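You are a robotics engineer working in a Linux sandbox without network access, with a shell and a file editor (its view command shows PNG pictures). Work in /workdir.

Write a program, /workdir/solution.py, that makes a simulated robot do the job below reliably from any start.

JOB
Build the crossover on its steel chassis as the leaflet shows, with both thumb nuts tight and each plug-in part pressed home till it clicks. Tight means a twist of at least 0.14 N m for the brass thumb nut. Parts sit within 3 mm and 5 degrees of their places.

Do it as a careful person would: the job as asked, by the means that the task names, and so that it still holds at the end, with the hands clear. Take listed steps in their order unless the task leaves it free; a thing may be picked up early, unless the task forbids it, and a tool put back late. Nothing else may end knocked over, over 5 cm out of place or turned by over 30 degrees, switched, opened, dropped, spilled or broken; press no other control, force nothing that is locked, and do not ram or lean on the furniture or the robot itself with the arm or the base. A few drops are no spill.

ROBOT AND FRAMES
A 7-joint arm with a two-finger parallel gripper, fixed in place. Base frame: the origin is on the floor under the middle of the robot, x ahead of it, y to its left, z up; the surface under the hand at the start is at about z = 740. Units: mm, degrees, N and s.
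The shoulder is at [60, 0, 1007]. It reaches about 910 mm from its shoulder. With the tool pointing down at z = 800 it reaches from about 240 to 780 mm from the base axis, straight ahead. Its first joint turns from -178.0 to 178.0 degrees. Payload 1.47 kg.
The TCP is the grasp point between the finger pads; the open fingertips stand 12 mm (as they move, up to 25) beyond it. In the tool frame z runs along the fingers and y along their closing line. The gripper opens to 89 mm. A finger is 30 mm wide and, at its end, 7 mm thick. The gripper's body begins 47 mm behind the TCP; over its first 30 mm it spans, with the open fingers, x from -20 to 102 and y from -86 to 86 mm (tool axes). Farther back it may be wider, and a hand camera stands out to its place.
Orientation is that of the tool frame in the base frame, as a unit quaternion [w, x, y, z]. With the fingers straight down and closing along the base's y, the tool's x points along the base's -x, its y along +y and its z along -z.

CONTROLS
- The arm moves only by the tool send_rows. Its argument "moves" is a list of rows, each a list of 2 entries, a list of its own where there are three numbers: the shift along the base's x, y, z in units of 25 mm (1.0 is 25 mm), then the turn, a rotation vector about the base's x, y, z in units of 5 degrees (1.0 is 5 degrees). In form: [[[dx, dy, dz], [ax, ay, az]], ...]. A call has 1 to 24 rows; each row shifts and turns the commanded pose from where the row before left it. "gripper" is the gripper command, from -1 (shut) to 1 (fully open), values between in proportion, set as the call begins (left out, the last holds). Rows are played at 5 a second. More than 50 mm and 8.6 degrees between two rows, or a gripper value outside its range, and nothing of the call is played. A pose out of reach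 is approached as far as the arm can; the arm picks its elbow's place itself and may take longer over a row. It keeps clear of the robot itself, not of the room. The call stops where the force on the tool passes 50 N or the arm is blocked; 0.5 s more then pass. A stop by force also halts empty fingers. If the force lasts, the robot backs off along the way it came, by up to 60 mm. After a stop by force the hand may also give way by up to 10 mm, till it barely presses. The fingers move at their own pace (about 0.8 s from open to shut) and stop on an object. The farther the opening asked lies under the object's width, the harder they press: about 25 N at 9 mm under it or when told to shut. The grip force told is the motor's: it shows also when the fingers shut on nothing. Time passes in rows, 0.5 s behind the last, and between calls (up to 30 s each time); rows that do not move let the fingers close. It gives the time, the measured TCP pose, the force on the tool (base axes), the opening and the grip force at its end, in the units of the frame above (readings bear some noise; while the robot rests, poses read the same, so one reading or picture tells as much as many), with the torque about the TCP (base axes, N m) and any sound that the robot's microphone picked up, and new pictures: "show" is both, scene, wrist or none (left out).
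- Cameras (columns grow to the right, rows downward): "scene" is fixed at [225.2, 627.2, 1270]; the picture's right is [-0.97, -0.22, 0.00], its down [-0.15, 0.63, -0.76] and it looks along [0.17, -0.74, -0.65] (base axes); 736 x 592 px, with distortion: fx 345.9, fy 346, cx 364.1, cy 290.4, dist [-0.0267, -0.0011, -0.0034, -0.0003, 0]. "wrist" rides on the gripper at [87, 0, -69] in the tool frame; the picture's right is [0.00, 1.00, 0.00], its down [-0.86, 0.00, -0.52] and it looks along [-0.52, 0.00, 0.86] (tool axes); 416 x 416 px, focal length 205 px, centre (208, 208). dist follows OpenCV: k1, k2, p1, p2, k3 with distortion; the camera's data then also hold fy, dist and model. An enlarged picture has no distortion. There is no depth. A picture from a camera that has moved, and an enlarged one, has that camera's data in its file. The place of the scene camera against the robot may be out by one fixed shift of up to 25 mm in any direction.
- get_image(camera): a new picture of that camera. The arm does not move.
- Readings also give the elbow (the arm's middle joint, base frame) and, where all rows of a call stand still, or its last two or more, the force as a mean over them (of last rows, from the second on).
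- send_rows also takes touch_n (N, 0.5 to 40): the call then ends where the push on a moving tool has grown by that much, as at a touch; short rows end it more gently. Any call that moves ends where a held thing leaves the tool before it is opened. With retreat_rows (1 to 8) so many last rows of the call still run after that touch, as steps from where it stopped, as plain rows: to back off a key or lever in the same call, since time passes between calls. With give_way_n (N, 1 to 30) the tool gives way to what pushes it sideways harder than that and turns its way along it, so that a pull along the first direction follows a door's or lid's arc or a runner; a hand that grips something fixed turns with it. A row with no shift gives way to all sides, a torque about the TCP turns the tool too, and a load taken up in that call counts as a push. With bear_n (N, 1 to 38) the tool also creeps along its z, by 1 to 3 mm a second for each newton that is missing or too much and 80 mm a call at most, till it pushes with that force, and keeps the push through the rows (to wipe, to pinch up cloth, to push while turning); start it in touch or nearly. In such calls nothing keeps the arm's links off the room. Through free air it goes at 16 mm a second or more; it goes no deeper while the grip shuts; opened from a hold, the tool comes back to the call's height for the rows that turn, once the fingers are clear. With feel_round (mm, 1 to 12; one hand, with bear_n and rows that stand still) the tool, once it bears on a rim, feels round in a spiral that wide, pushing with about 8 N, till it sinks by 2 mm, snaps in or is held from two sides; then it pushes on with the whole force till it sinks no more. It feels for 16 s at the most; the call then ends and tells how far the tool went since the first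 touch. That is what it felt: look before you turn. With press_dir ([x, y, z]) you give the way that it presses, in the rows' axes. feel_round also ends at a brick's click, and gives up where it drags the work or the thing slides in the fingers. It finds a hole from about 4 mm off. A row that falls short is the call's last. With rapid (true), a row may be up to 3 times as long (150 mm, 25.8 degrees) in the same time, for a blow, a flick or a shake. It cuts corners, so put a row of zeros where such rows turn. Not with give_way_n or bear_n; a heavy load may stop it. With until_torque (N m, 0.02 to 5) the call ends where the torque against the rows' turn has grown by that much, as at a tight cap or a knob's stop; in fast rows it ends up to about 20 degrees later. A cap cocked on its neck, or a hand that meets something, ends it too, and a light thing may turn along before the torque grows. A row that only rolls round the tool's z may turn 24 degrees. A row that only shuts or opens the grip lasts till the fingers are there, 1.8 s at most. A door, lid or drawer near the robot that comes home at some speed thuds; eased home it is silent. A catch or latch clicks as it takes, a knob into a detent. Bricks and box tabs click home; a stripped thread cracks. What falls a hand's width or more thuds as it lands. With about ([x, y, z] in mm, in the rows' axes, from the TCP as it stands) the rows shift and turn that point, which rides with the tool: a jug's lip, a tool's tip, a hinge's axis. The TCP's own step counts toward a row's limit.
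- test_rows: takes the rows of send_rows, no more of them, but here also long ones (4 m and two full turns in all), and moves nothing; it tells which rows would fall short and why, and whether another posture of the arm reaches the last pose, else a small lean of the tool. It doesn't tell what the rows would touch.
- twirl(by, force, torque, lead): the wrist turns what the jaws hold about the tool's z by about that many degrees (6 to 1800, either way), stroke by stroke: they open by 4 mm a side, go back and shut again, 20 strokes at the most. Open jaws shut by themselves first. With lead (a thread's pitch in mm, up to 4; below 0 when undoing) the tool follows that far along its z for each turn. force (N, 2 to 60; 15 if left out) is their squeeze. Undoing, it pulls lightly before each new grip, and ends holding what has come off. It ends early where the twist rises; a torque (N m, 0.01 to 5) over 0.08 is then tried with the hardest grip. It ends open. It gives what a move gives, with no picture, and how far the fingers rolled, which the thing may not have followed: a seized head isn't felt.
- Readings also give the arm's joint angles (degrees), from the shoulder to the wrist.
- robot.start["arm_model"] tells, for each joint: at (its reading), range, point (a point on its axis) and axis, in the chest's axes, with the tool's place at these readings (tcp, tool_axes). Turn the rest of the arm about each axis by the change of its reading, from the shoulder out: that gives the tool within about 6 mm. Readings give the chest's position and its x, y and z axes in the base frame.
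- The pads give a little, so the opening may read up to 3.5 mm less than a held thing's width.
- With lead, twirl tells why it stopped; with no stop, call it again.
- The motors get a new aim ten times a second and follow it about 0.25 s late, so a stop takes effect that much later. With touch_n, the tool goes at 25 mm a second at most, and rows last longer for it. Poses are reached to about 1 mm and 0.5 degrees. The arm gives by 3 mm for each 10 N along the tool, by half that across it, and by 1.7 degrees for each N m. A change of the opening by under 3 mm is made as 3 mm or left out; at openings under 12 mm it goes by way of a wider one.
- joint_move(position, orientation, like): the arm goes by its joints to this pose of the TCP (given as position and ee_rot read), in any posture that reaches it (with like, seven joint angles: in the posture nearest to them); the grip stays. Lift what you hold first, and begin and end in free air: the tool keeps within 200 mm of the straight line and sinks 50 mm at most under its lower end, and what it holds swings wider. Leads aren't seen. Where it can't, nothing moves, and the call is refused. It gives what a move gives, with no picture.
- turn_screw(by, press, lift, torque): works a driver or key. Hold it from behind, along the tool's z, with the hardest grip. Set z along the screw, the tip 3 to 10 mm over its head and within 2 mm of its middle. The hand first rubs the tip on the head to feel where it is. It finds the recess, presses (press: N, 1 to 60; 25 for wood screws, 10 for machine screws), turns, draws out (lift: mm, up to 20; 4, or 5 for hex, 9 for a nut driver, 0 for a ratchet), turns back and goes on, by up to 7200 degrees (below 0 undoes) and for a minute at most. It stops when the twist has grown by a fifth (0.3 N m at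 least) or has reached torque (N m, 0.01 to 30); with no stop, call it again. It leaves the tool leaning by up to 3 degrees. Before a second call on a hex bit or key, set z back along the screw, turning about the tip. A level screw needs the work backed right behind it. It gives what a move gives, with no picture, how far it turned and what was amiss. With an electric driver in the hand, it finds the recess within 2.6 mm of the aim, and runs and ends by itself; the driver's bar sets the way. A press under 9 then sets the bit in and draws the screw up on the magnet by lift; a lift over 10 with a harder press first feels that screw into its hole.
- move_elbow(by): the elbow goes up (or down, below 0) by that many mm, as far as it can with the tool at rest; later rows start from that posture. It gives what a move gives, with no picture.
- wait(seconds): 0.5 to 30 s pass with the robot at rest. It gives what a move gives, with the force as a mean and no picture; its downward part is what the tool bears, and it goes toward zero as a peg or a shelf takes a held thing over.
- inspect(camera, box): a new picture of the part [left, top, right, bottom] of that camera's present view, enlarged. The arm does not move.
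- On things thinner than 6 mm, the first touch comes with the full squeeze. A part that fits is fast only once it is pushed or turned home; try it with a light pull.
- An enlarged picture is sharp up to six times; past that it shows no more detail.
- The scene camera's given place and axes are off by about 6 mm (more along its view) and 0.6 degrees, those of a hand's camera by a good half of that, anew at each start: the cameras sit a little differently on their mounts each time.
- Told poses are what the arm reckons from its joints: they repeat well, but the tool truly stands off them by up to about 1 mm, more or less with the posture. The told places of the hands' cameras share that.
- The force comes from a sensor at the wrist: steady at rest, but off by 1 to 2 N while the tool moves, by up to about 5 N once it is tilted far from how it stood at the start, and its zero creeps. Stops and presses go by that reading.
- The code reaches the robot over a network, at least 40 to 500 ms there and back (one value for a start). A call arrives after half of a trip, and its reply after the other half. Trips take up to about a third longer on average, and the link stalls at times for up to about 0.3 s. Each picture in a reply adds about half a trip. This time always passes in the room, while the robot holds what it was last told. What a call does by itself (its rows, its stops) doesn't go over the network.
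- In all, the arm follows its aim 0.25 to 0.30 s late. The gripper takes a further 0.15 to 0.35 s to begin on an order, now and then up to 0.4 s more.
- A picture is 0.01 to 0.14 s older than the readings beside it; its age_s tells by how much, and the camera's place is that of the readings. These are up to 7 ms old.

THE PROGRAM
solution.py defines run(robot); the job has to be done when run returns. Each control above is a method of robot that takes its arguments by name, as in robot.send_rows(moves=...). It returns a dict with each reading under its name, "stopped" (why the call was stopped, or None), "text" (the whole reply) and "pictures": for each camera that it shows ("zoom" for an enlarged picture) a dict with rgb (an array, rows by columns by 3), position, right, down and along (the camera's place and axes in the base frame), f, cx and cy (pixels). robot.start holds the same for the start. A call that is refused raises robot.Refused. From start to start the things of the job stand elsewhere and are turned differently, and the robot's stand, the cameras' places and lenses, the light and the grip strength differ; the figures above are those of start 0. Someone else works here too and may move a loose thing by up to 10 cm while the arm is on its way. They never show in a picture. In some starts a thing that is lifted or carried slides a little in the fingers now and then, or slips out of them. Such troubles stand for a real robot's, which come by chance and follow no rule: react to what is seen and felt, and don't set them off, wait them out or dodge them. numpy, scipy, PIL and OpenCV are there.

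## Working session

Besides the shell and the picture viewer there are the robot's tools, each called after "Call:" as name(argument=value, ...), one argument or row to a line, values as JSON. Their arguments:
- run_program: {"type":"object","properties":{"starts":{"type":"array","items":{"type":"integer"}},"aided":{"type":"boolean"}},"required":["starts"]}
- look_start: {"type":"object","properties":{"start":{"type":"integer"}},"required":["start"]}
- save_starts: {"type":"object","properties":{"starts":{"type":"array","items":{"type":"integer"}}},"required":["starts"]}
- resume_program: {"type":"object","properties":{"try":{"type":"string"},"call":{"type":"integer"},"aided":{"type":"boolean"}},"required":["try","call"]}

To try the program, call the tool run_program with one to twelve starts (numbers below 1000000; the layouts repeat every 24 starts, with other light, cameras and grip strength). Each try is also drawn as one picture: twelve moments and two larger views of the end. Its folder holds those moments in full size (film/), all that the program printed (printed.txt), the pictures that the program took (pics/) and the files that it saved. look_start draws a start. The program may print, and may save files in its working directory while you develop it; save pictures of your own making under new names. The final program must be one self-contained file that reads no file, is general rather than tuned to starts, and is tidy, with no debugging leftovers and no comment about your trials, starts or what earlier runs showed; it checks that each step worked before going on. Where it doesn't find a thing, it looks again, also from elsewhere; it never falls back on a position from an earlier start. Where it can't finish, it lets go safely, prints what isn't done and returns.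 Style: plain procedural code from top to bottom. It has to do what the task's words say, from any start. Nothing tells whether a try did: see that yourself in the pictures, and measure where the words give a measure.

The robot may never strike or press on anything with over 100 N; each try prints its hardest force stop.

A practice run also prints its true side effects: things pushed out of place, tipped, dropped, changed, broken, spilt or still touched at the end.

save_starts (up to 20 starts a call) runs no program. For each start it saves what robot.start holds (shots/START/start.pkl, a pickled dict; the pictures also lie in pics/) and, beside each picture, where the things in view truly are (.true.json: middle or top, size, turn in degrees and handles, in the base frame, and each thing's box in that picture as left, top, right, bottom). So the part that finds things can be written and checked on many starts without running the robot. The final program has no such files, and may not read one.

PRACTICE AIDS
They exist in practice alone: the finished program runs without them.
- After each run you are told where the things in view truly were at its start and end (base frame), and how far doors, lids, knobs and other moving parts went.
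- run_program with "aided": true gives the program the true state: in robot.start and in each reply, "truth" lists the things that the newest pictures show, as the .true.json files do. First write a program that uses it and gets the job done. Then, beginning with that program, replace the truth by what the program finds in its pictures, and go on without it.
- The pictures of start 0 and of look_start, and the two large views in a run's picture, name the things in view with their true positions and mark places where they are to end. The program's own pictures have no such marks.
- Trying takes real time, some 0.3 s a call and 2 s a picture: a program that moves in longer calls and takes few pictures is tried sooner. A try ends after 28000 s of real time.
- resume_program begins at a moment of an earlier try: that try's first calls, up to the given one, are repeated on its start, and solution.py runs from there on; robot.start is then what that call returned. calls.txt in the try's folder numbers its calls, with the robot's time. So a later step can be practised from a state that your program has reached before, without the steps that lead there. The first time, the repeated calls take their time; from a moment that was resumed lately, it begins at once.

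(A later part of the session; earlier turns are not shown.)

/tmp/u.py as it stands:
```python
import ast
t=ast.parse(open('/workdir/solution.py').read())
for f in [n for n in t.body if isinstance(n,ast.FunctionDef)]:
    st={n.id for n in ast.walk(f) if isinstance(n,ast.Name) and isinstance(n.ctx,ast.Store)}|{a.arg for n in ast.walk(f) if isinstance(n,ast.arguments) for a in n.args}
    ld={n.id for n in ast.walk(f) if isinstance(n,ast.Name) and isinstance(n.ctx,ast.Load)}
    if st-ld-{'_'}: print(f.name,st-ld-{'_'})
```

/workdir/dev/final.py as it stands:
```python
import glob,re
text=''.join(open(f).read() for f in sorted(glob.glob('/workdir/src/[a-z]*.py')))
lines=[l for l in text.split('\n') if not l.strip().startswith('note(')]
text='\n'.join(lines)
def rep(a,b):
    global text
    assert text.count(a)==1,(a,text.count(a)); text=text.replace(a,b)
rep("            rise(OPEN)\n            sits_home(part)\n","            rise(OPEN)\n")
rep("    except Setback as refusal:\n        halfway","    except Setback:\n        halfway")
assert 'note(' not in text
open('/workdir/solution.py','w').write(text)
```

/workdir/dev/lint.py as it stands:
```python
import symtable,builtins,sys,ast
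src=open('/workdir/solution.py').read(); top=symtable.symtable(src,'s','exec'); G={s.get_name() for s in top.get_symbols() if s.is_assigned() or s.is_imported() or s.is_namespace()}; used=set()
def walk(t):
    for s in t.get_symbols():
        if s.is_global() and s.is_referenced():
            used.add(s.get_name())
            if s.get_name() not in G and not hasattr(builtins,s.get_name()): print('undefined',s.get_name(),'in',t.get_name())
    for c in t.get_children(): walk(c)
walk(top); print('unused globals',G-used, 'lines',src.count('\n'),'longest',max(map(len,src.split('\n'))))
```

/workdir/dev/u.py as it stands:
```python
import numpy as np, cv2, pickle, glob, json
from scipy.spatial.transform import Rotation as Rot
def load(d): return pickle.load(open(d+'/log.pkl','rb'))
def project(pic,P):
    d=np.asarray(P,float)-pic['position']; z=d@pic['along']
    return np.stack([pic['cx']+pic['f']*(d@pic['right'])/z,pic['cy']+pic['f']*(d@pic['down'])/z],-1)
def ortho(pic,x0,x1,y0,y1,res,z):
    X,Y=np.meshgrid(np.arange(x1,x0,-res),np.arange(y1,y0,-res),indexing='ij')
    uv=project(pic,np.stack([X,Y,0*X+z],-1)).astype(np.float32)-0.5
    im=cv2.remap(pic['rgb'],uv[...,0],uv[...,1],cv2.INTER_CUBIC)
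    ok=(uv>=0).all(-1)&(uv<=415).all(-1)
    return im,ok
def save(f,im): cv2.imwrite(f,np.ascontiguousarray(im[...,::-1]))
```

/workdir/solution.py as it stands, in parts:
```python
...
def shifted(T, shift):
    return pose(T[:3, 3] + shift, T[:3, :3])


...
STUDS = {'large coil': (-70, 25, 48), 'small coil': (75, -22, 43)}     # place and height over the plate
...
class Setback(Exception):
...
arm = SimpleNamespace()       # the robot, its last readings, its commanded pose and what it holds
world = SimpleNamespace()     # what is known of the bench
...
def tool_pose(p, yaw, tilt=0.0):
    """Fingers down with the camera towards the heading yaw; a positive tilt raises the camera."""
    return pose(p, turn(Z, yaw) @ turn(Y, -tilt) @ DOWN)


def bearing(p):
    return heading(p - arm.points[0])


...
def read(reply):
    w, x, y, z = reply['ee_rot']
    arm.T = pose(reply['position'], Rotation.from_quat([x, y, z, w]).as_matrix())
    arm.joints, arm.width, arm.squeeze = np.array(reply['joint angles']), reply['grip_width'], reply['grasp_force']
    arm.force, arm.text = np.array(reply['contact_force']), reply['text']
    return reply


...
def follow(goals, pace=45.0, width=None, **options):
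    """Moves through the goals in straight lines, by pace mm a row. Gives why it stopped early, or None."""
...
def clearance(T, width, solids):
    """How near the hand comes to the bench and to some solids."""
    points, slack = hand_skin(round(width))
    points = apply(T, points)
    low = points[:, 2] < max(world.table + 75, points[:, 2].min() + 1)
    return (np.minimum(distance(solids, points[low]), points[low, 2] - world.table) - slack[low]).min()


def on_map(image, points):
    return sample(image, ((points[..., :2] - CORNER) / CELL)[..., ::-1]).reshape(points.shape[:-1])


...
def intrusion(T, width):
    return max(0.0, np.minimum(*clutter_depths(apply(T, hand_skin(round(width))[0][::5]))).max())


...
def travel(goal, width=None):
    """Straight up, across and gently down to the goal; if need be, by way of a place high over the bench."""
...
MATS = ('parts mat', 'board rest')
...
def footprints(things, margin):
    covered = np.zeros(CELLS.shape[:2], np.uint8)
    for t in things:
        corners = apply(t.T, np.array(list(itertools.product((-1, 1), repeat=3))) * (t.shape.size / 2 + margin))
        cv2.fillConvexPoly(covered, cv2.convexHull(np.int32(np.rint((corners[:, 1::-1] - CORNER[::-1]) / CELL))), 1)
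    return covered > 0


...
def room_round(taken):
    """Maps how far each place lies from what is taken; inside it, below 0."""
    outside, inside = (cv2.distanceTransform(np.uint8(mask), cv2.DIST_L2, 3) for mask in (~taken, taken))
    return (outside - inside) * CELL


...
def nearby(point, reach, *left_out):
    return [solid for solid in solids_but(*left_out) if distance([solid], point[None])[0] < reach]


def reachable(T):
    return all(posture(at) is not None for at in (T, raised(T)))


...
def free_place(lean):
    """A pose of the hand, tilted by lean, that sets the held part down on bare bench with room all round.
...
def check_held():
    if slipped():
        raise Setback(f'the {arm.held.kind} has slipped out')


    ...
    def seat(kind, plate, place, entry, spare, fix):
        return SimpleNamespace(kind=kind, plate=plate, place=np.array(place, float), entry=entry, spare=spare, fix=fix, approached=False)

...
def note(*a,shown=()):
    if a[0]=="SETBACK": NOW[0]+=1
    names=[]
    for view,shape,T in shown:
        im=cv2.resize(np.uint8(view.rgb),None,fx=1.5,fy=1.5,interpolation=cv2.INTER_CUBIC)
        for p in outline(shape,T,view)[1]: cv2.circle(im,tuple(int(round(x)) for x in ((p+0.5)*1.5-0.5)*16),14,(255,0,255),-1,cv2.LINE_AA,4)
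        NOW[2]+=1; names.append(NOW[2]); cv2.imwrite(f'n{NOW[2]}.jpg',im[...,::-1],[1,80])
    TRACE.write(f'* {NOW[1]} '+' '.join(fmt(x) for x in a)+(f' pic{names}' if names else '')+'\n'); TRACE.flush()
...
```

```bash
cd /workdir && cat dev/inject7.py && cat build.sh && cat src/h_act.py
```

```text
import random
rnd=random.SystemRandom(); DONE={}
_lu=line_up
def line_up(seat):
    key=(seat.kind,tuple(seat.place))
    if key not in DONE and seat.kind!='board':
        DONE[key]=1
        if rnd.random()<(0.3 if seat.kind=='spacer' else 0.16):
            spot=apply(world.chassis.T,(rnd.uniform(-115,115),rnd.uniform(-72,72),30))
            T=arm.aim.copy(); T[:3,3]=spot; T=raised(T)
            if posture(T) is not None:
                travel(T); note('INJECT drop',arm.held.kind,(arm.T@arm.hold)[:3,3]); print('practice drop',arm.held.kind)
                follow([arm.aim],width=arm.gripped+6); follow([arm.aim],width=0); check_held()
    return _lu(seat)
#!/bin/sh
cd /workdir; cat src/[a-z]*.py dev/log.py $1 > solution.py

# ---------------------------------------------------------------- handling

WIDE = (48, 0, 368, 320)      # the part of the wrist camera's picture that shows the work round the fingers


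def still(rows):
    return [[[0, 0, 0], [0, 0, 0]]] * rows


def settle(goal):
    """Goes down to a nearby pose as exactly as the motors allow."""
    move(goal, goal, pace=4, touch_n=8)
    if height_over(goal) > 2.5:
        raise Setback('something is in the way')
    for _ in range(3):
        if np.linalg.norm((arm.T - goal)[:2, 3]) > 0.35:
            move(goal)


def squared(part, hold):
    """A part's pose in the hand once the pads have centred it and laid its sides against them."""
    S = part.shape.solids[part.shape.grip][0]
    middle = apply(hold, S[:3, 3]) * (1, 0, 1)
    return pose(middle, swing(hold[:3, :3] @ squarest(part.shape, hold[1, :3]), Y) @ hold[:3, :3]) @ inverse(S)


def grasp(part, plan):
    """Shuts the fingers on a part as planned, after a last look from just above it."""
    world.failed_poses.append(plan.T)
    travel(plan.T @ APPROACH, plan.opening)
    view = snap_at(part.T[:3, 3], 20 + 0.45 * part.shape.size.max())
    T, support = fit(part.shape, part.T, [view], (3, 2, 1.5, 1, 0.7, 0.7), (3, 3, 0.05, 0.05, 0.05, 3), solids_but(part))
    note('hover', part.kind, support, (T - part.T)[:3, 3], shown=[(view, part.shape, T)])
    if support < 0.25:
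        raise Setback(f'the {part.kind} is no longer there')
    goal, part.T = T @ inverse(part.T) @ plan.T, T
    stopped = follow([goal @ pose(-40 * Z), goal], pace=4, touch_n=4)
    if np.linalg.norm((arm.T - goal)[:3, 3]) > max(2.5, min(plan.bite - 4, 7)):
        move(arm.aim @ APPROACH, pace=12)
        raise Setback(f'the fingers met something at the {part.kind}: {stopped}')
    at = arm.T
    grip(0)
    note('grip', part.kind, arm.width - plan.width, (at - goal)[:3, 3])
    if not -4 < arm.width - plan.width < 2 + plan.play:
        grip(plan.opening)
        move(arm.aim @ APPROACH, pace=12)
        raise Setback(f'the fingers did not close on the {part.kind} as they should')
    arm.held, arm.hold, arm.gripped, arm.lean = part, squared(part, inverse(at) @ part.T), arm.width, plan.lean
    world.failed_poses.pop()


def pick(part, plan):
    grasp(part, plan)
    move(shifted(arm.aim, 15 * Z), pace=8)
    if arm.force[2] < -7:
        world.failed_poses.append(plan.T)
        follow([shifted(arm.aim, -15 * Z)], pace=3, touch_n=25)
        let_go(plan.opening - arm.gripped)
        raise Setback(f'what was taken for the {part.kind} is too heavy')


def let_go(gap):
    arm.held.T, arm.held = arm.T @ arm.hold, None
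    grip(min(arm.gripped + gap, OPEN))
    rise()


def put_down():
    """Sets the held part on the bare bench, where it settles on the face that is nearest to down.
    If that leaves it as it was, the pose counts as one that has failed."""
    part, was, goal = arm.held, arm.held.T, free_place(arm.lean)
    world.failed_poses.append(goal)
    travel(shifted(goal, 24 * Z))
    follow([shifted(goal, 0.3 * Z)], pace=2.5, touch_n=3)
    check_held()
    note('put', part.kind, (arm.T @ arm.hold)[:3, 3], height_over(goal))
    let_go(14)
    face = squarest(part.shape, part.T[2, :3])
    part.T = part.T @ pose(R=swing(face, part.T[2, :3]))
    part.T = shifted(part.T, Z * (world.table - underside(placed(part.T, part.shape.solids))))
    part.sure = face[2] > 0.9 and part.kind in SOCKETS
    if np.linalg.norm((part.T - was)[:2, 3]) > 30 or angle(part.T[:3, 2], was[:3, 2]) > 20:
        world.failed_poses.pop()


def push_free(part):
    """Pushes a part that is hemmed in towards open space."""
    at, width, shift = plan_push(part)
    travel(at, width)
    follow([shifted(at, shift)], pace=3, touch_n=6)
    part.T = shifted(part.T, (arm.T - at)[:3, 3] * 0.8)
    move(shifted(arm.aim, -2 * unit(shift)))


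def slipped():
    return arm.width < arm.gripped - 4


def check_held():
    if slipped():
        raise Setback(f'the {arm.held.kind} has slipped out')


def snap_held():
    return snap(WIDE) if arm.held is world.board else snap_at((arm.T @ arm.hold)[:3, 3] - 12 * Z, 42)


def measure_hold(views):
    """Finds how the held part sits between the pads now; it may have slid or swung, but that needs clear signs."""
    part, own, fits = arm.held, [SimpleNamespace(**{**vars(view), 'T': CAMERA @ arm.mount}) for view in views], []
    for x, z, by in itertools.product((0, 3, -3), (0, 3, 6, -3), (0, 7, -7)):
        guess = nudged(arm.hold, np.array([x, 0, z, 0, np.radians(by), 0]))
        T, support = fit(part.shape, guess, own, (2, 1.5, 1, 0.7, 0.5, 0.5), (1, 0.2, 1, 0.1, 2, 0.1), finger_solids(arm.width))
        step = difference(arm.hold, T)
        slide = np.linalg.norm(step[:3]) + 25 * np.linalg.norm(step[3:])
        fits.append((support - min(0.04 * slide, 0.08 + 0.01 * slide), support, T))
    _, support, hold = max(fits, key=lambda f: f[0])
    note('hold', part.kind, support, (hold - arm.hold)[:3, 3], np.degrees(rotvec(hold[:3, :3] @ arm.hold[:3, :3].T)), shown=[(own[-1], part.shape, hold)])
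    if support < 0.3 or angle(hold[:3, 2], arm.hold[:3, 2]) > 4:
        raise Setback(f'the {part.kind} sits askew in the fingers')
    arm.hold = hold


def line_up(seat):
    """Brings the held part just over its seat by what the camera shows of both. Gives the hand's pose when it is home."""
    part, plate, seat.approached = arm.held, base(), True
    spin = at_seat(part, arm.hold, arm.width, seat)
    if spin is None:
        raise Setback(f'there is no room at the seat of the {part.kind}')
    home = pose(seat.place, turn(Z, spin))
    travel(shifted(seat.plate.T @ home @ inverse(arm.hold), Z * (seat.entry + 26)))
    views = [snap_held()]
    move(shifted(arm.aim, -12 * Z), pace=5, touch_n=8)
    check_held()
    views.append(snap_held())
    measure_hold(views)
    part.T = arm.T @ arm.hold
    if part is not world.board:
        views[0] = snap(WIDE)
        T, support = polish(plate.shape, plate.T, views, (4, 4, 0.3, 0.05, 0.05, 2), solids_but(plate))
        note('plate', plate.kind, support, (T @ inverse(plate.T) @ seat.plate.T @ home - seat.plate.T @ home)[:3, 3], shown=[(v, plate.shape, T) for v in views])
        if support < 0.3:
            raise Setback(f'the {plate.kind} is not where it was')
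        place_plate(plate, T)
    goal = seat.plate.T @ home @ inverse(arm.hold)
    settle(shifted(goal, Z * (seat.entry + 3)))
    return goal


def height_over(goal):
    return (arm.T - goal)[2, 3]


def home_below(goal):
    """The held part's home, taken straight under where it has found its way in."""
    home = goal @ arm.hold
    return shifted(home, (arm.T @ arm.hold - home)[:3, 3] * (1, 1, 0))


def lower(goal, beyond=0.0):
    """Goes straight down until the held part touches, or a little beyond its home."""
    follow([shifted(arm.aim, -Z * (height_over(goal) + beyond))], pace=2, touch_n=3)
    note('down', height_over(goal), (arm.T - goal)[:2, 3], arm.force)


def feel_in(force):
    """Presses down, feeling round for the way in. Tells whether something snapped."""
    control('send_rows', moves=still(6), bear_n=force, feel_round=3, press_dir=[0, 0, -1])
    snapped = 'snap' in arm.text.partition('heard')[2].split('\n')[0] or 'click' in arm.text
    if arm.force[2] > 4:
        move(shifted(arm.aim, Z * 0.3 * (arm.force[2] - 2)))
    return snapped


def sits_home(part, higher=0):
    """Whether the pictures show a part where it has been put, or straight over that and no higher than given."""
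    point, size = part.T[:3, 3], part.shape.size.max()
    for afresh in (False, True):
        views = look_twice(point, compass(60), 20 + size / 2, 110 + size / 2) if afresh else [snap_at(point, 20 + size / 2)]
        slack = (1, 1, 2, 2, 2, 2) if afresh else (0.3, 0.3, 2, 0.5, 0.5, 1)
        fits = [fit(part.shape, shifted(part.T, Z * up), views, (3, 2, 1.5, 1, 0.7, 0.7), slack, solids_but(part)) for up in (0, 4, 8)]
        T, support = max(fits, key=lambda f: f[1])
        note('home', part.kind, support, (T - part.T)[:3, 3], angle(T[:3, 2], Z), shown=[(v, part.shape, T) for v in views])
        off = (T - part.T)[:3, 3] - Z * np.clip((T - part.T)[2, 3], 0, higher)
        if support > 0.3 and np.linalg.norm(off) < 2.5 and angle(T[:3, 2], Z) < 4:
            return True
    return False


def lies_flat(board):
    """Whether the board lies level on its spacers; if so, it tells from now on where the chassis is."""
    home = board.T
    sight(board)
    seen = board.T
    if abs((seen - home)[2, 3]) < 2.5 and np.linalg.norm((seen - home)[:2, 3]) < 9 and angle(seen[:3, 2], Z) < 1.2:
        board.T, board.fitted = home, True
        place_plate(board, seen)
    return board.fitted


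def slip_on(seat):
    """Lowers a spacer, a coil or the board over its pin or studs; one that slips out on the way may drop home.
    A brush on the way is passed over: only a part that sinks no further is felt in."""
    part, goal = arm.held, line_up(seat)
    for _ in range(6):
        was = height_over(goal)
        lower(goal, 1.5)
        if height_over(goal) < 3 or slipped():
            home = goal @ arm.hold if part is world.board else home_below(goal)
            let_go(8)
            part.T = home
            rise(OPEN)
            if lies_flat(part) if part is world.board else sits_home(part):
                return
            raise Setback(f'the {part.kind} does not lie flat on its seat')
        if was - height_over(goal) < 1.5:
            feel_in(8)
            note('felt', height_over(goal), (arm.T - goal)[:2, 3], arm.force)
    raise Setback(f'the {part.kind} does not go on')


def plug_in(seat):
    """Presses a part into its socket until it clicks."""
    part = arm.held
    for force in (26, 30, 34):
        goal = line_up(seat)
        lower(goal)
        check_held()
        snapped = 'snap' in arm.text or feel_in(force)
        note('pressed', snapped, height_over(goal), (arm.T - goal)[:2, 3], arm.force)
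        if snapped:
            let_go(8)
            part.T = goal @ arm.hold
            rise(OPEN)
            sits_home(part)
            return
    raise Setback(f'the {part.kind} does not click home')


def over_nut(nut, height):
    """The hand upright round a nut that stands height over its home, with the fingertips level with its head's lower edge."""
    return pose(nut.T[:3, 3] + Z * (fingertip(nut.shape.size[0]) - 3.3 + height), swing(arm.T[:3, 2], -Z) @ arm.T[:3, :3])


def unscrew(nut):
    for _ in range(4):
        control('twirl', by=-1080, lead=-PITCH)
        if arm.width < arm.gripped + 3:
            arm.held, arm.hold = nut, inverse(over_nut(nut, 0)) @ nut.T
            return


def run_down(goal, height):
    """Turns the held nut, which stands height over its home, until the torque has twice in a row reached its mark.
    One that binds early is taken off again."""
    nut, arm.held, tight = arm.held, None, 0
    nut.T = home_below(goal)
    for by in [300] + [720] * 9:
        reply = control('twirl', by=by, lead=PITCH, torque=TIGHT)
        height = max(height - PITCH * reply['fingers rolled'] / 360, 0)
        tight = tight + 1 if 'torque asked' in (reply['stopped'] or '') else 0
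        note('twirl', height, (arm.T - over_nut(nut, height))[:3, 3], arm.force, reply['fingers rolled'])
        if slipped():
            rise(OPEN)
            if not sits_home(nut, THREAD + 1):
                break
            travel(pose(over_nut(nut, height)[:3, 3], goal[:3, :3]), arm.gripped + 10)
        elif tight < 2:
            move(over_nut(nut, height), pace=8)
        else:
            rise(OPEN)
            if sits_home(nut) or height < 1:
                return
            travel(pose(over_nut(nut, height)[:3, 3], goal[:3, :3]), arm.gripped + 10)
            unscrew(nut)
            raise Setback('the nut binds on its stud')
    lose(nut)
    raise Setback('the nut does not run down its stud')


def thread_catches():
    """Turns the held nut a little under a light press, and tells by a light pull whether it is on the thread."""
    control('send_rows', moves=still(4) + [[[0, 0, 0], [0, 0, -4]]] * 5, bear_n=3, give_way_n=1)
    at = arm.T
    follow([shifted(at, 7 * Z)], pace=1.5, touch_n=8)
    note('pull', height_over(at), arm.force)
    if height_over(at) > 2:
        return False
    move(at)
    return True


def screw_on(seat):
    """Starts a nut on its stud and runs it down. The fingers hold on until the thread has caught, or the nut might topple."""
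    goal = line_up(seat)
    for again in range(4):
        lower(goal)
        check_held()
        if again or height_over(goal) > THREAD + 1.2:
            feel_in(4)
            note('felt', height_over(goal), (arm.T - goal)[:2, 3], arm.force)
        if thread_catches():
            return run_down(goal, THREAD - PITCH / 4)
        move(shifted(goal, Z * (seat.entry + 3)))
    raise Setback('the nut does not catch its thread')


def shortfall(T):
    """How far the chassis at T stands too far off for the hand to work on it from straight above."""
    return max(radius(apply(T, [(x, y, 0) for x, y in PINS])).max() - 700, 0)


def pulls(T):
    """The ways to pull the chassis at T by a stud's collar, each with its outcome; the other stud follows a little."""
    studs = apply(T, [(x, y, 0) for x, y, _ in STUDS.values()])
    for (near, far), by, length in itertools.product((studs, studs[::-1]), range(-60, 61, 20), (14, 28, 42)):
        pull = turn(Z, bearing(T[:3, 3]) + by) @ -X * length
        yield near, pull, pose(near + pull, swing(far - near, far - near - 0.8 * pull)) @ pose(-near) @ T


def in_the_way(T):
    """The loose parts that the chassis would touch at T."""
    parts = loose(*NEEDED)
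    gaps = distance([(T, world.chassis.shape.size / 2 + 50 * Z, False)], np.array([t.T[:3, 3] for t in parts]).reshape(-1, 3))
    return [t for t, gap in zip(parts, gaps) if gap < 8 + t.shape.size.max() / 2]


def plan_drag():
    """The first of a row of pulls that brings the chassis near enough and keeps it clear of other things;
    also where the chassis will end. Loose parts count for less, as they can be set aside."""
    room = room_round((world.clutter > 0) | footprints([t for t in world.things if t.kind in (*MATS, 'board')], 0))
    rim = frame_edge(0, 0, 0, *world.chassis.shape.size[:2], gap=5)[:, 0]

    def effort(T):
        return 10 + 0.15 * max(14 - on_map(room, apply(T, rim)).min(), 0) ** 2 + 15 * len(in_the_way(T))

    routes = []
    for stud, pull, T in pulls(world.chassis.T):
        grips = (tool_pose(stud + Z * (fingertip(18) + 4), heading(-pull), tilt) for tilt in (0, 10, 20, 30))
        at = next((G for G in grips if reachable(G) and clearance(G, 34, solids_but(world.chassis)) > 1), None)
        if at is not None:
            routes.append((effort(T), T, (at, pull, T)))
    if not routes:
        raise Setback('the chassis is out of reach')
    for depth in range(7):
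        routes = sorted(routes, key=lambda route: route[0] + (1 + depth) * shortfall(route[1]) + 0.2 * radius(route[1][:3, 3]))[:12]
        if depth == 6 or not shortfall(routes[0][1]):
            return *routes[0][2], routes[0][1]
        routes = [(cost + effort(then), then, first) for cost, T, first in routes for _, _, then in pulls(T)]


def drag(at, pull, T):
    travel(at, 34)
    grip(0)
    follow([shifted(arm.aim, pull)], pace=5, touch_n=25)
    note('drag', pull, arm.width, arm.force, (arm.T - at)[:3, 3])
    grip(34)
    place_plate(world.chassis, T)
    sight(world.chassis)
```

```bash
cd /workdir && cat src/d_arm.py | sed -n 1,260p
```

```text
# ---------------------------------------------------------------- the arm and the hand

class Setback(Exception):
    """Something did not go as planned; the step is tried again from a new look."""


arm = SimpleNamespace()       # the robot, its last readings, its commanded pose and what it holds
world = SimpleNamespace()     # what is known of the bench

CELL, CORNER = 2.0, np.array([180.0, -640.0])      # maps of the bench, x along their rows
CELLS = np.stack(np.meshgrid(np.arange(420), np.arange(740), indexing='ij'), -1) * CELL + CORNER
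OPEN = 88.8
CAMERA = pose((86.7, 0, -69.5), turn(Z, 90) @ turn(X, -31.13))
DOWN = np.diag([1.0, -1.0, -1.0])     # fingers down, camera on the far side
MARGINS = np.array([8, 8, 8, 8, 75, 8, 16])      # kept from the joints' limits


def fingertip(width):
    """How far the fingertips stand beyond the TCP; they swing on 55 mm links."""
    return float(np.sqrt(55 ** 2 - (width / 2 - 9) ** 2) - 30.1)


def finger_solids(width):
    tip, solids = fingertip(width), []
    for side in (-1, 1):
        for low, high, inner, outer, across in ((0, 19, 0, 7, 30), (19, 38, 0, 13, 31), (38, 70, 1, 33, 22)):
            middle = (0, side * (width + inner + outer) / 2, tip - (low + high) / 2)
            solids.append(block(middle, (across, outer - inner, high - low)))
    return solids


def body_solids(width):
    """The linkage, the housing, the wrist, the camera with its bracket, and the cable's plug."""
    return [block((0, 0, -70), (44, max(width + 84, 100), 46)), block((0, 0, -122), (72, 96, 90)), block((0, 0, -230), (90, 90, 126)),
            block((86, 0, -77), (36, 44, 40)), block((55, 0, -110), (50, 24, 44)), block((-45, 0, -114), (26, 30, 40))]


def skin(solids, gap):
    """Points all over the faces of some boxes."""
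    points = []
    for S, half, _ in solids:
        grid = np.stack(np.meshgrid(*(np.linspace(-h, h, int(np.ceil(2 * h / gap)) + 1) for h in half)), -1).reshape(-1, 3)
        points.append(apply(S, grid[np.isclose(np.abs(grid), half).any(1)]))
    return np.concatenate(points)


def forward(joints):
    """The tool's pose, and a point on each joint's axis with that axis."""
    turns = Rotation.from_rotvec(arm.axes * np.radians(joints - arm.rest)[:, None]).as_matrix()
    T, points, axes = np.eye(4), [], []
    for point, axis, R in zip(arm.points, arm.axes, turns):
        points.append(apply(T, point))
        axes.append(T[:3, :3] @ axis)
        T = T @ pose(point - R @ point, R)
    return T @ arm.rest_tool, np.array(points), np.array(axes)


def tool_pose(p, yaw, tilt=0.0):
    """Fingers down with the camera towards the heading yaw; a positive tilt raises the camera."""
    return pose(p, turn(Z, yaw) @ turn(Y, -tilt) @ DOWN)


def bearing(p):
    return heading(p - arm.points[0])


def radius(p):
    return np.linalg.norm((p - arm.points[0])[..., :2], axis=-1)


def roll_of(T):
    """How far the tool is rolled from the arm's own heading."""
    return wrap(heading(swing(T[:3, 2], -Z) @ T[:3, 0]) - bearing(T[:3, 3]))


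def posture(T):
    """Joint angles that reach T with the elbow up and clear of all limits, or None."""
    roll = roll_of(T)
    if abs(roll) > 160 or radius(T[:3, 3] - 247 * T[:3, 2]) > 720:
        return None
    joints, free = np.array([bearing(T[:3, 3]), 30, 0, 90, 0, 60, -roll]), [0, 1, 3, 4, 5, 6]
    for _ in range(30):
        at, points, axes = forward(joints)
        miss = np.r_[T[:3, 3] - at[:3, 3], 300 * rotvec(T[:3, :3] @ at[:3, :3].T)]
        if np.linalg.norm(miss) < 0.5:
            within = (joints > arm.limits[:, 0] + MARGINS) & (joints < arm.limits[:, 1] - MARGINS)
            wrist_free = np.linalg.norm(points[5] - points[1]) < 636 and points[5, 2] > world.table + 105
            return joints if within.all() and wrist_free else None
        J = np.c_[np.cross(axes, at[:3, 3] - points), 300 * axes].T[:, free]
        step = np.degrees(np.linalg.solve(J.T @ J + 100 * np.eye(6), J.T @ miss))
        joints[free] += step * min(1, 20 / np.abs(step).max())
    return None


def read(reply):
    w, x, y, z = reply['ee_rot']
    arm.T = pose(reply['position'], Rotation.from_quat([x, y, z, w]).as_matrix())
    arm.joints, arm.width, arm.squeeze = np.array(reply['joint angles']), reply['grip_width'], reply['grasp_force']
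    arm.force, arm.text = np.array(reply['contact_force']), reply['text']
    return reply


def control(name, **arguments):
    """A call that leaves the tool wherever it comes to rest."""
    try:
        reply = read(getattr(arm.robot, name)(**arguments))
    except arm.robot.Refused as refusal:
        raise Setback(f'{name} was refused: {refusal}')
    arm.aim = arm.T
    return reply


def difference(a, b):
    """The step that nudges the pose a to b."""
    return np.r_[b[:3, 3] - a[:3, 3], rotvec(b[:3, :3] @ a[:3, :3].T)]


def leg(a, b, pace):
    """The rows that lead from a to b."""
    shift, spin = np.split(difference(a, b), 2)
    count = max(1, int(np.ceil(np.linalg.norm(shift) / pace)), int(np.ceil(np.degrees(np.linalg.norm(spin)) / 8.4)))
    return [[(shift / count / 25).tolist(), (np.degrees(spin) / count / 5).tolist()]] * count


def follow(goals, pace=45.0, width=None, **options):
    """Moves through the goals in straight lines, by pace mm a row. Gives why it stopped early, or None."""
    rows = [row for a, b in zip([arm.aim, *goals], goals) for row in leg(a, b, pace)]
    if width is not None:
        options['gripper'] = float(np.clip(2 * width / OPEN - 1, -1, 1))
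    for i in range(0, len(rows), 24):
        stopped = control('send_rows', moves=rows[i:i + 24], **options)['stopped']
        if stopped or 'out of reach' in arm.text:
            return stopped or 'out of reach'
    miss = difference(goals[-1], arm.T)
    arm.aim = nudged(goals[-1], miss * (0.3 if np.linalg.norm(miss[:3]) < 1.5 else 1.0))
    return None


def move(*goals, **options):
    stopped = follow(goals, **options)
    if stopped:
        raise Setback(f'a move was cut short: {stopped}')


def grip(width):
    move(arm.aim, width=width)


@functools.lru_cache(maxsize=None)
def hand_skin(width):
    """Points all over the hand, and the room that each wants beyond what the fingertips need."""
    solids = finger_solids(width) + body_solids(width)
    gaps = [3.5, 5, 8] * 2 + [9] * (len(solids) - 6)
    points = [skin([solid], gap) for solid, gap in zip(solids, gaps)]
    return np.concatenate(points), np.concatenate([np.full(len(p), 0.7 * (gap - 3.5)) for p, gap in zip(points, gaps)])


def clearance(T, width, solids):
    """How near the hand comes to the bench and to some solids."""
    points, slack = hand_skin(round(width))
    points = apply(T, points)
    low = points[:, 2] < max(world.table + 75, points[:, 2].min() + 1)
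    return (np.minimum(distance(solids, points[low]), points[low, 2] - world.table) - slack[low]).min()


def on_map(image, points):
    return sample(image, ((points[..., :2] - CORNER) / CELL)[..., ::-1]).reshape(points.shape[:-1])


def clutter_depths(points):
    """How deep points lie in the clutter round the work, sideways and from above; it may rise steeply."""
    inside = on_map(world.clutter, points) + 4
    return inside, world.table + np.clip(52 + 1.5 * inside, 0, 195) - points[:, 2]


def intrusion(T, width):
    return max(0.0, np.minimum(*clutter_depths(apply(T, hand_skin(round(width))[0][::5]))).max())


def raised(T):
    """T, lifted until the hand, with what it holds, passes over all that stands on the bench."""
    points = hand_skin(40)[0][::5]
    if arm.held:
        points = np.r_[points, apply(arm.hold, arm.held.shape.edges[:, 0])]
    points = apply(T, points)
    inside, under = clutter_depths(points)
    return shifted(T, Z * max(0.0, world.table + 80 - points[:, 2].min(), (under * (inside > -20)).max()))


def path_to(joints):
    """The tool's poses while all joints turn evenly to these angles."""
    return [forward(between)[0] for between in np.linspace(arm.joints, joints, 11)]


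def swing_to(goal, joints, halvings=2):
    """Goes by the joints, which leaves the elbow up; if that is refused, in halves, and at last by rows."""
    x, y, z, w = Rotation.from_matrix(goal[:3, :3]).as_quat().tolist()
    try:
        stopped = control('joint_move', position=goal[:3, 3].tolist(), orientation=[w, x, y, z], like=joints.tolist())['stopped']
    except Setback as refusal:
        note('refused', halvings, arm.joints, joints, refusal)
        halfway = (arm.joints + joints) / 2
        if halvings:
            swing_to(forward(halfway)[0], halfway, halvings - 1)
            return swing_to(goal, joints, halvings - 1)
        stopped = follow([*path_to(joints)[1:-1], goal])
    if stopped:
        raise Setback(f'a swing was cut short: {stopped}')


def rise(width=None):
    """Lifts the hand clear of everything, and only then sets its opening. Fingers that have lost their part
    may have shut on a pin, so they slacken first."""
    if not arm.held and arm.squeeze > 5:
        grip(arm.width + 10)
    if (raised(arm.aim) - arm.aim)[2, 3] > 3:
        move(raised(arm.aim), pace=20)
    if width is not None and abs(width - arm.width) > 2:
        grip(width)


def cross(end):
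    """Goes across to a raised pose, higher where the arm's own path would sag. Tells whether there was a way."""
    joints = posture(end)
    sags = np.array([(raised(T) - T)[2, 3] for T in path_to(joints)])
    for first, last in sorted(itertools.product((0, 15, 35, 60, 100, 160), repeat=2), key=lambda lifts: lifts[0] * 1.1 + lifts[1]):
        above = shifted(end, Z * last)
        if (sags - np.linspace(first, last, len(sags))).max() < 7 and posture(above) is not None:
            if first:
                move(shifted(arm.aim, Z * first))
            if first or last or np.abs(joints - arm.joints).max() > 20 or follow([end]):
                swing_to(above, posture(above))
            if last:
                move(end)
            return True
    return False


def travel(goal, width=None):
    """Straight up, across and gently down to the goal; if need be, by way of a place high over the bench."""
    rise(width)
    end, yaw = raised(goal), bearing(arm.aim[:3, 3])
    if posture(end) is None:
        raise Setback('a place is out of reach')
    if not cross(end) and not (cross(tool_pose(turn(Z, yaw) @ (500, 0, world.table + 280), yaw)) and cross(end)):
        raise Setback('there is no clear way')
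    if (end - goal)[2, 3] > 1:
        move(goal, pace=5, touch_n=8)


def wake(robot):
    described, chest = robot.start['arm_model'], np.array(robot.start['chest position'])
    arm.robot, arm.held, arm.hold, arm.mount = robot, None, None, np.eye(4)
    arm.rest, arm.limits = np.array(described['at']), np.array(described['range'])
    arm.points, arm.axes = np.array(described['point']) + chest, unit(described['axis'])
    arm.rest_tool = pose(described['tcp'] + chest, Rotation.from_matrix(np.array(described['tool_axes']).T).as_matrix())
    read(robot.start)
    arm.aim = arm.T
    world.table, world.clutter = 740.0, np.full(CELLS.shape[:2], -999, np.float32)
```

```bash
cd /workdir && cat > dev/inject8.py <<'E'
import random
rnd=random.SystemRandom(); DONE={}; WHICH=rnd.choice(list(STUDS))
_lu=line_up
def line_up(seat):
    key=(seat.kind,tuple(seat.place))
    if key not in DONE and seat.kind==WHICH:
        DONE[key]=1
        part=arm.held; spot=(free_place(0)@arm.hold)[:3,3]
        spots=[spot]+[np.array([x,y,0.]) for x in range(480,700,30) for y in range(-250,450,40)]
        room=room_round((world.clutter>0)|footprints([t for t in world.things if t is not part and t.kind not in MATS],0))
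        spots.sort(key=lambda s:-min(float(on_map(room,s[None])[0]),70)+0.02*np.linalg.norm((s-spot)[:2]))
        for s,h,by,tilt in itertools.product(spots[:25],(40,50,62),(0,25,-25,50,-50),(84,78)):
            T=tool_pose((0,0,0),bearing(s)+by,tilt); T=shifted(T,np.r_[s[:2],world.table+h]-(T@arm.hold)[:3,3])
            if reachable(T) and clearance(T,arm.width+10,nearby(T[:3,3],320,part))>2 and intrusion(T,arm.width)<1:
                travel(T); note('INJECT side',part.kind,(arm.T@arm.hold)[:3,3],h,tilt); print('practice drop',part.kind,h,tilt)
                follow([arm.aim],width=arm.gripped+8); follow([shifted(arm.aim,70*Z)],pace=15); follow([arm.aim],width=0); check_held()
        print('no practice drop')
    return _lu(seat)
E
./build.sh dev/inject8.py && python3 -c "import ast;ast.parse(open('solution.py').read())"
```

```text
(no output)
```

Call:
run_program(
  starts=[220,223,226,233],
)

```text
start 220: the program ran to its end; ended at 1737 s after 834 calls; force stops 0; side effects: none; picture: runs/030_start220/film.png
truly, at the start (base frame, mm): crossover chassis middle [637.0, 168.0, 770.0], turned 98.0 degrees; nylon spacer middle [513.0, 455.0, 746.0], turned -131.0 degrees; nylon spacer middle [530.0, 388.0, 746.0], turned 134.0 degrees; nylon spacer middle [564.0, 432.0, 754.0], turned 19.0 degrees; circuit board middle [627.0, 493.0, 772.0], turned -23.0 degrees; large copper coil middle [754.0, -14.0, 760.0], turned 110.0 degrees; small copper coil middle [797.0, -98.0, 754.0], turned -75.0 degrees; brass thumb nut middle [783.0, -239.0, 749.0], turned -35.0 degrees; brass thumb nut middle [651.0, -245.0, 746.0], turned 66.0 degrees; can capacitor middle [802.0, -162.0, 757.0], turned -29.0 degrees; can capacitor middle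 [560.0, -196.0, 758.0], turned 53.0 degrees; film capacitor middle [630.0, -124.0, 757.0], turned -70.0 degrees; film capacitor middle [603.0, -195.0, 755.0], turned 58.0 degrees; ceramic resistor middle [566.0, -54.0, 754.0], turned 138.0 degrees; ceramic resistor middle [678.0, -129.0, 754.0], turned 78.0 degrees; terminal plug middle [549.0, -117.0, 756.0], turned -129.0 degrees
truly, at the end (base frame, mm): crossover chassis middle [637.0, 168.0, 770.0], turned 98.0 degrees; circuit board middle [636.0, 168.0, 775.0], turned 98.0 degrees; large copper coil middle [621.0, 96.0, 779.0], turned -102.0 degrees; small copper coil middle [647.0, 246.0, 777.0], turned -156.0 degrees; brass thumb nut middle [647.0, 246.0, 793.0], turned -19.0 degrees; brass thumb nut middle [622.0, 95.0, 798.0], turned -40.0 degrees; can capacitor middle [588.0, 192.0, 787.0], turned 14.0 degrees; can capacitor middle [586.0, 236.0, 783.0], turned 66.0 degrees; film capacitor middle [594.0, 146.0, 781.0], turned -82.0 degrees; film capacitor middle [677.0, 199.0, 779.0], turned -82.0 degrees; ceramic resistor middle [670.0, 101.0, 777.0], turned -82.0 degrees; ceramic resistor middle [700.0, 109.0, 777.0], turned -82.0 degrees; terminal plug middle [684.0, 155.0, 778.0], turned -82.0 degrees; crossover leaflet middle [943.0, 106.0, 873.0], turned -89.0 degrees; component board middle [665.0, -110.0, 744.0], turned -90.0 degrees; circuit board rest middle [673.0, 455.0, 750.0], turned -92.0 degrees
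practice drop large coil 62 78
Setback: the large coil has slipped out.
Setback: a swing was cut short: the held thing left the tool; the commanded pose is now the measured one.
Setback: a swing was cut short: the held thing left the tool; the commanded pose is now the measured one.
The crossover is built.

start 223: the program ran to its end; ended at 2003 s after 953 calls; force stops 0; side effects: none; picture: runs/030_start223/film.png
truly, at the start (base frame, mm): crossover chassis middle [719.0, 186.0, 770.0], turned -89.0 degrees; nylon spacer middle [569.0, 602.0, 746.0], turned -103.0 degrees; nylon spacer middle [523.0, 467.0, 746.0], turned -70.0 degrees; nylon spacer middle [578.0, 283.0, 746.0], turned 118.0 degrees; nylon spacer middle [598.0, 364.0, 754.0], turned -92.0 degrees; circuit board middle [630.0, 501.0, 772.0], turned 20.0 degrees; large copper coil middle [745.0, -186.0, 760.0], turned -11.0 degrees; small copper coil middle [679.0, 20.0, 755.0], turned -1.0 degrees; brass thumb nut middle [793.0, -2.0, 750.0], turned 93.0 degrees; brass thumb nut middle [663.0, -229.0, 754.0], turned -10.0 degrees; can capacitor middle [741.0, -9.0, 761.0], turned -60.0 degrees; can capacitor middle [625.0, -138.0, 758.0], turned 13.0 degrees; film capacitor middle [669.0, -115.0, 757.0], turned 26.0 degrees; film capacitor middle [585.0, -38.0, 755.0], turned -33.0 degrees; ceramic resistor middle [546.0, -146.0, 754.0], turned 71.0 degrees; ceramic resistor middle [681.0, -50.0, 754.0], turned 123.0 degrees
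truly, at the end (base frame, mm): crossover chassis middle [615.0, 168.0, 770.0], turned -81.0 degrees; circuit board middle [615.0, 167.0, 775.0], turned -81.0 degrees; large copper coil middle [629.0, 241.0, 779.0], turned -89.0 degrees; small copper coil middle [606.0, 90.0, 777.0], turned -127.0 degrees; brass thumb nut middle [605.0, 90.0, 793.0], turned 116.0 degrees; brass thumb nut middle [629.0, 241.0, 798.0], turned -60.0 degrees; can capacitor middle [663.0, 145.0, 787.0], turned -109.0 degrees; can capacitor middle [666.0, 101.0, 783.0], turned 5.0 degrees; film capacitor middle [657.0, 190.0, 781.0], turned 99.0 degrees; film capacitor middle [575.0, 137.0, 779.0], turned -81.0 degrees; ceramic resistor middle [580.0, 235.0, 777.0], turned -81.0 degrees; ceramic resistor middle [550.0, 226.0, 777.0], turned 99.0 degrees; terminal plug middle [568.0, 180.0, 778.0], turned -81.0 degrees; circuit board rest middle [665.0, 460.0, 750.0], turned -90.0 degrees; component board middle [665.0, -110.0, 744.0], turned -90.0 degrees; crossover leaflet middle [933.0, 127.0, 873.0], turned -91.0 degrees
Setback: the spacer is no longer there.
Setback: the spacer is not where it was.
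practice drop small coil 62 78
Setback: the small coil has slipped out.
The crossover is built.

start 226: the program ran to its end; ended at 1545 s after 821 calls; force stops 0; side effects: none; picture: runs/030_start226/film.png
truly, at the start (base frame, mm): crossover chassis middle [601.0, 74.0, 770.0], turned -4.0 degrees; circuit board middle [594.0, 346.0, 772.0], turned -66.0 degrees; large copper coil middle [765.0, -123.0, 760.0], turned -7.0 degrees; small copper coil middle [744.0, -211.0, 757.0], turned -88.0 degrees; brass thumb nut middle [769.0, -321.0, 754.0], turned 126.0 degrees; brass thumb nut middle [605.0, -342.0, 748.0], turned -77.0 degrees; can capacitor middle [664.0, -33.0, 753.0], turned -74.0 degrees; can capacitor middle [627.0, -152.0, 758.0], turned -91.0 degrees; film capacitor middle [525.0, -202.0, 749.0], turned 75.0 degrees; film capacitor middle [632.0, -296.0, 760.0], turned -88.0 degrees; ceramic resistor middle [666.0, -147.0, 754.0], turned -87.0 degrees; ceramic resistor middle [582.0, -190.0, 754.0], turned -52.0 degrees; terminal plug middle [563.0, -258.0, 756.0], turned -133.0 degrees; component board middle [669.0, -209.0, 744.0], turned -88.0 degrees; blue shorts middle [453.0, -493.0, 830.0], its own corners (two of the hem, then the upper outer ends) [[473.0, -449.0, 807.0], [324.0, -466.0, 765.0], [343.0, -562.0, 773.0], [486.0, -569.0, 764.0]], the middle of its top edge [385.0, -505.0, 780.0], 18% lying open; beige shorts middle [450.0, -483.0, 770.0], its own corners (two of the hem, then the upper outer ends) [[459.0, -438.0, 745.0], [328.0, -448.0, 745.0], [330.0, -552.0, 749.0], [479.0, -577.0, 746.0]], the middle of its top edge [373.0, -504.0, 745.0], 18% lying open
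truly, at the end (base frame, mm): crossover chassis middle [601.0, 74.0, 770.0], turned -4.0 degrees; circuit board middle [602.0, 74.0, 775.0], turned -4.0 degrees; large copper coil middle [533.0, 104.0, 779.0], turned -12.0 degrees; small copper coil middle [675.0, 47.0, 777.0], turned 86.0 degrees; brass thumb nut middle [533.0, 103.0, 798.0], turned 130.0 degrees; brass thumb nut middle [675.0, 47.0, 793.0], turned 169.0 degrees; can capacitor middle [635.0, 116.0, 787.0], turned -8.0 degrees; can capacitor middle [678.0, 109.0, 783.0], turned 107.0 degrees; film capacitor middle [589.0, 120.0, 781.0], turned -3.0 degrees; film capacitor middle [623.0, 27.0, 779.0], turned -3.0 degrees; ceramic resistor middle [529.0, 54.0, 777.0], turned -4.0 degrees; ceramic resistor middle [531.0, 23.0, 777.0], turned -3.0 degrees; terminal plug middle [579.0, 30.0, 778.0], turned -4.0 degrees; component board middle [669.0, -209.0, 744.0], turned -88.0 degrees; crossover leaflet middle [896.0, 183.0, 873.0], turned -93.0 degrees; circuit board rest middle [665.0, 360.0, 750.0], turned -90.0 degrees
Setback: the spacer is no longer there.
Setback: the spacer is not where it was.
no practice drop
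The crossover is built.

start 233: the program ran to its end; ended at 1645 s after 872 calls; force stops 0; side effects: none; picture: runs/030_start233/film.png
truly, at the start (base frame, mm): crossover chassis middle [629.0, 184.0, 770.0], turned 11.0 degrees; nylon spacer middle [499.0, 396.0, 746.0], turned -169.0 degrees; nylon spacer middle [569.0, 585.0, 754.0], turned 135.0 degrees; nylon spacer middle [535.0, 358.0, 746.0], turned -92.0 degrees; circuit board middle [672.0, 422.0, 772.0], turned -162.0 degrees; large copper coil middle [674.0, -14.0, 760.0], turned -116.0 degrees; small copper coil middle [740.0, -115.0, 757.0], turned -90.0 degrees; brass thumb nut middle [795.0, -220.0, 748.0], turned -102.0 degrees; brass thumb nut middle [569.0, -239.0, 748.0], turned -148.0 degrees; can capacitor middle [775.0, -54.0, 761.0], turned 3.0 degrees; can capacitor middle [522.0, -114.0, 750.0], turned -83.0 degrees; film capacitor middle [525.0, -159.0, 753.0], turned -175.0 degrees; film capacitor middle [676.0, -97.0, 755.0], turned -105.0 degrees; ceramic resistor middle [546.0, -64.0, 754.0], turned 173.0 degrees; ceramic resistor middle [631.0, -172.0, 754.0], turned -93.0 degrees; terminal plug middle [668.0, -141.0, 756.0], turned -140.0 degrees
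truly, at the end (base frame, mm): crossover chassis middle [595.0, 179.0, 770.0], turned 16.0 degrees; circuit board middle [596.0, 179.0, 775.0], turned 16.0 degrees; large copper coil middle [521.0, 185.0, 779.0], turned -64.0 degrees; small copper coil middle [674.0, 179.0, 777.0], turned -59.0 degrees; brass thumb nut middle [673.0, 178.0, 793.0], turned -112.0 degrees; brass thumb nut middle [521.0, 184.0, 798.0], turned 126.0 degrees; can capacitor middle [612.0, 230.0, 787.0], turned -126.0 degrees; can capacitor middle [656.0, 238.0, 783.0], turned 82.0 degrees; film capacitor middle [568.0, 218.0, 781.0], turned 16.0 degrees; film capacitor middle [631.0, 143.0, 779.0], turned -164.0 degrees; ceramic resistor middle [533.0, 137.0, 777.0], turned -164.0 degrees; ceramic resistor middle [545.0, 108.0, 777.0], turned 16.0 degrees; terminal plug middle [589.0, 131.0, 778.0], turned -164.0 degrees; component board middle [665.0, -110.0, 744.0], turned -90.0 degrees; crossover leaflet middle [947.0, 178.0, 873.0], turned -86.0 degrees; circuit board rest middle [680.0, 463.0, 750.0], turned -90.0 degrees
Setback: a swing was cut short: the held thing left the tool; the commanded pose is now the measured one.
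practice drop large coil 62 78
Setback: the large coil has slipped out.
The crossover is built.
```

```bash
cd /workdir; for s in 220 223 233; do echo == $s; grep -A14 "INJECT" runs/030_start$s/trace.txt | grep "^\*" | cut -c1-150; done; ls -la --time-style=full-iso runs/030_start*/printed.txt; python3 dev/final.py && python3 dev/lint.py && python3 /tmp/u.py; grep -c "" solution.py; grep -n "INJECT\|note(\|practice\|pickle\|open(" solution.py; cp solution.py dev/final_v3.py
```

```text
== 220
* 251 INJECT side large coil [479.9 350.5 801.5] 62 78
* 254 SETBACK the large coil has slipped out
* 266 examine large coil 0.64 [477.0 292.5 752.0] [0.01 -0.01 1.00] 0.67 pic[60, 61]
== 223
* 467 INJECT side small coil [479.8 350.8 802.1] 62 78
* 470 SETBACK the small coil has slipped out
* 482 examine small coil 0.41 [484.7 290.7 749.4] [0.05 -0.01 1.00] 0.43 pic[114, 115]
== 233
* 293 INJECT side large coil [659.6 430.4 800.7] 62 78
* 296 SETBACK the large coil has slipped out
* 308 examine large coil 0.46 [657.3 461.8 759.8] [-0.01 -0.01 1.00] 0.62 pic[71, 72]
-rw-r--r-- 1 agent agent 308 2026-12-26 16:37:23.551623867 +0000 runs/030_start220/printed.txt
-rw-r--r-- 1 agent agent 177 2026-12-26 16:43:50.395640184 +0000 runs/030_start223/printed.txt
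-rw-r--r-- 1 agent agent 122 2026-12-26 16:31:58.743610167 +0000 runs/030_start226/printed.txt
-rw-r--r-- 1 agent agent 202 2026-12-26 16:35:49.151619885 +0000 runs/030_start233/printed.txt
unused globals {'run'} lines 1987 longest 142
1987
```

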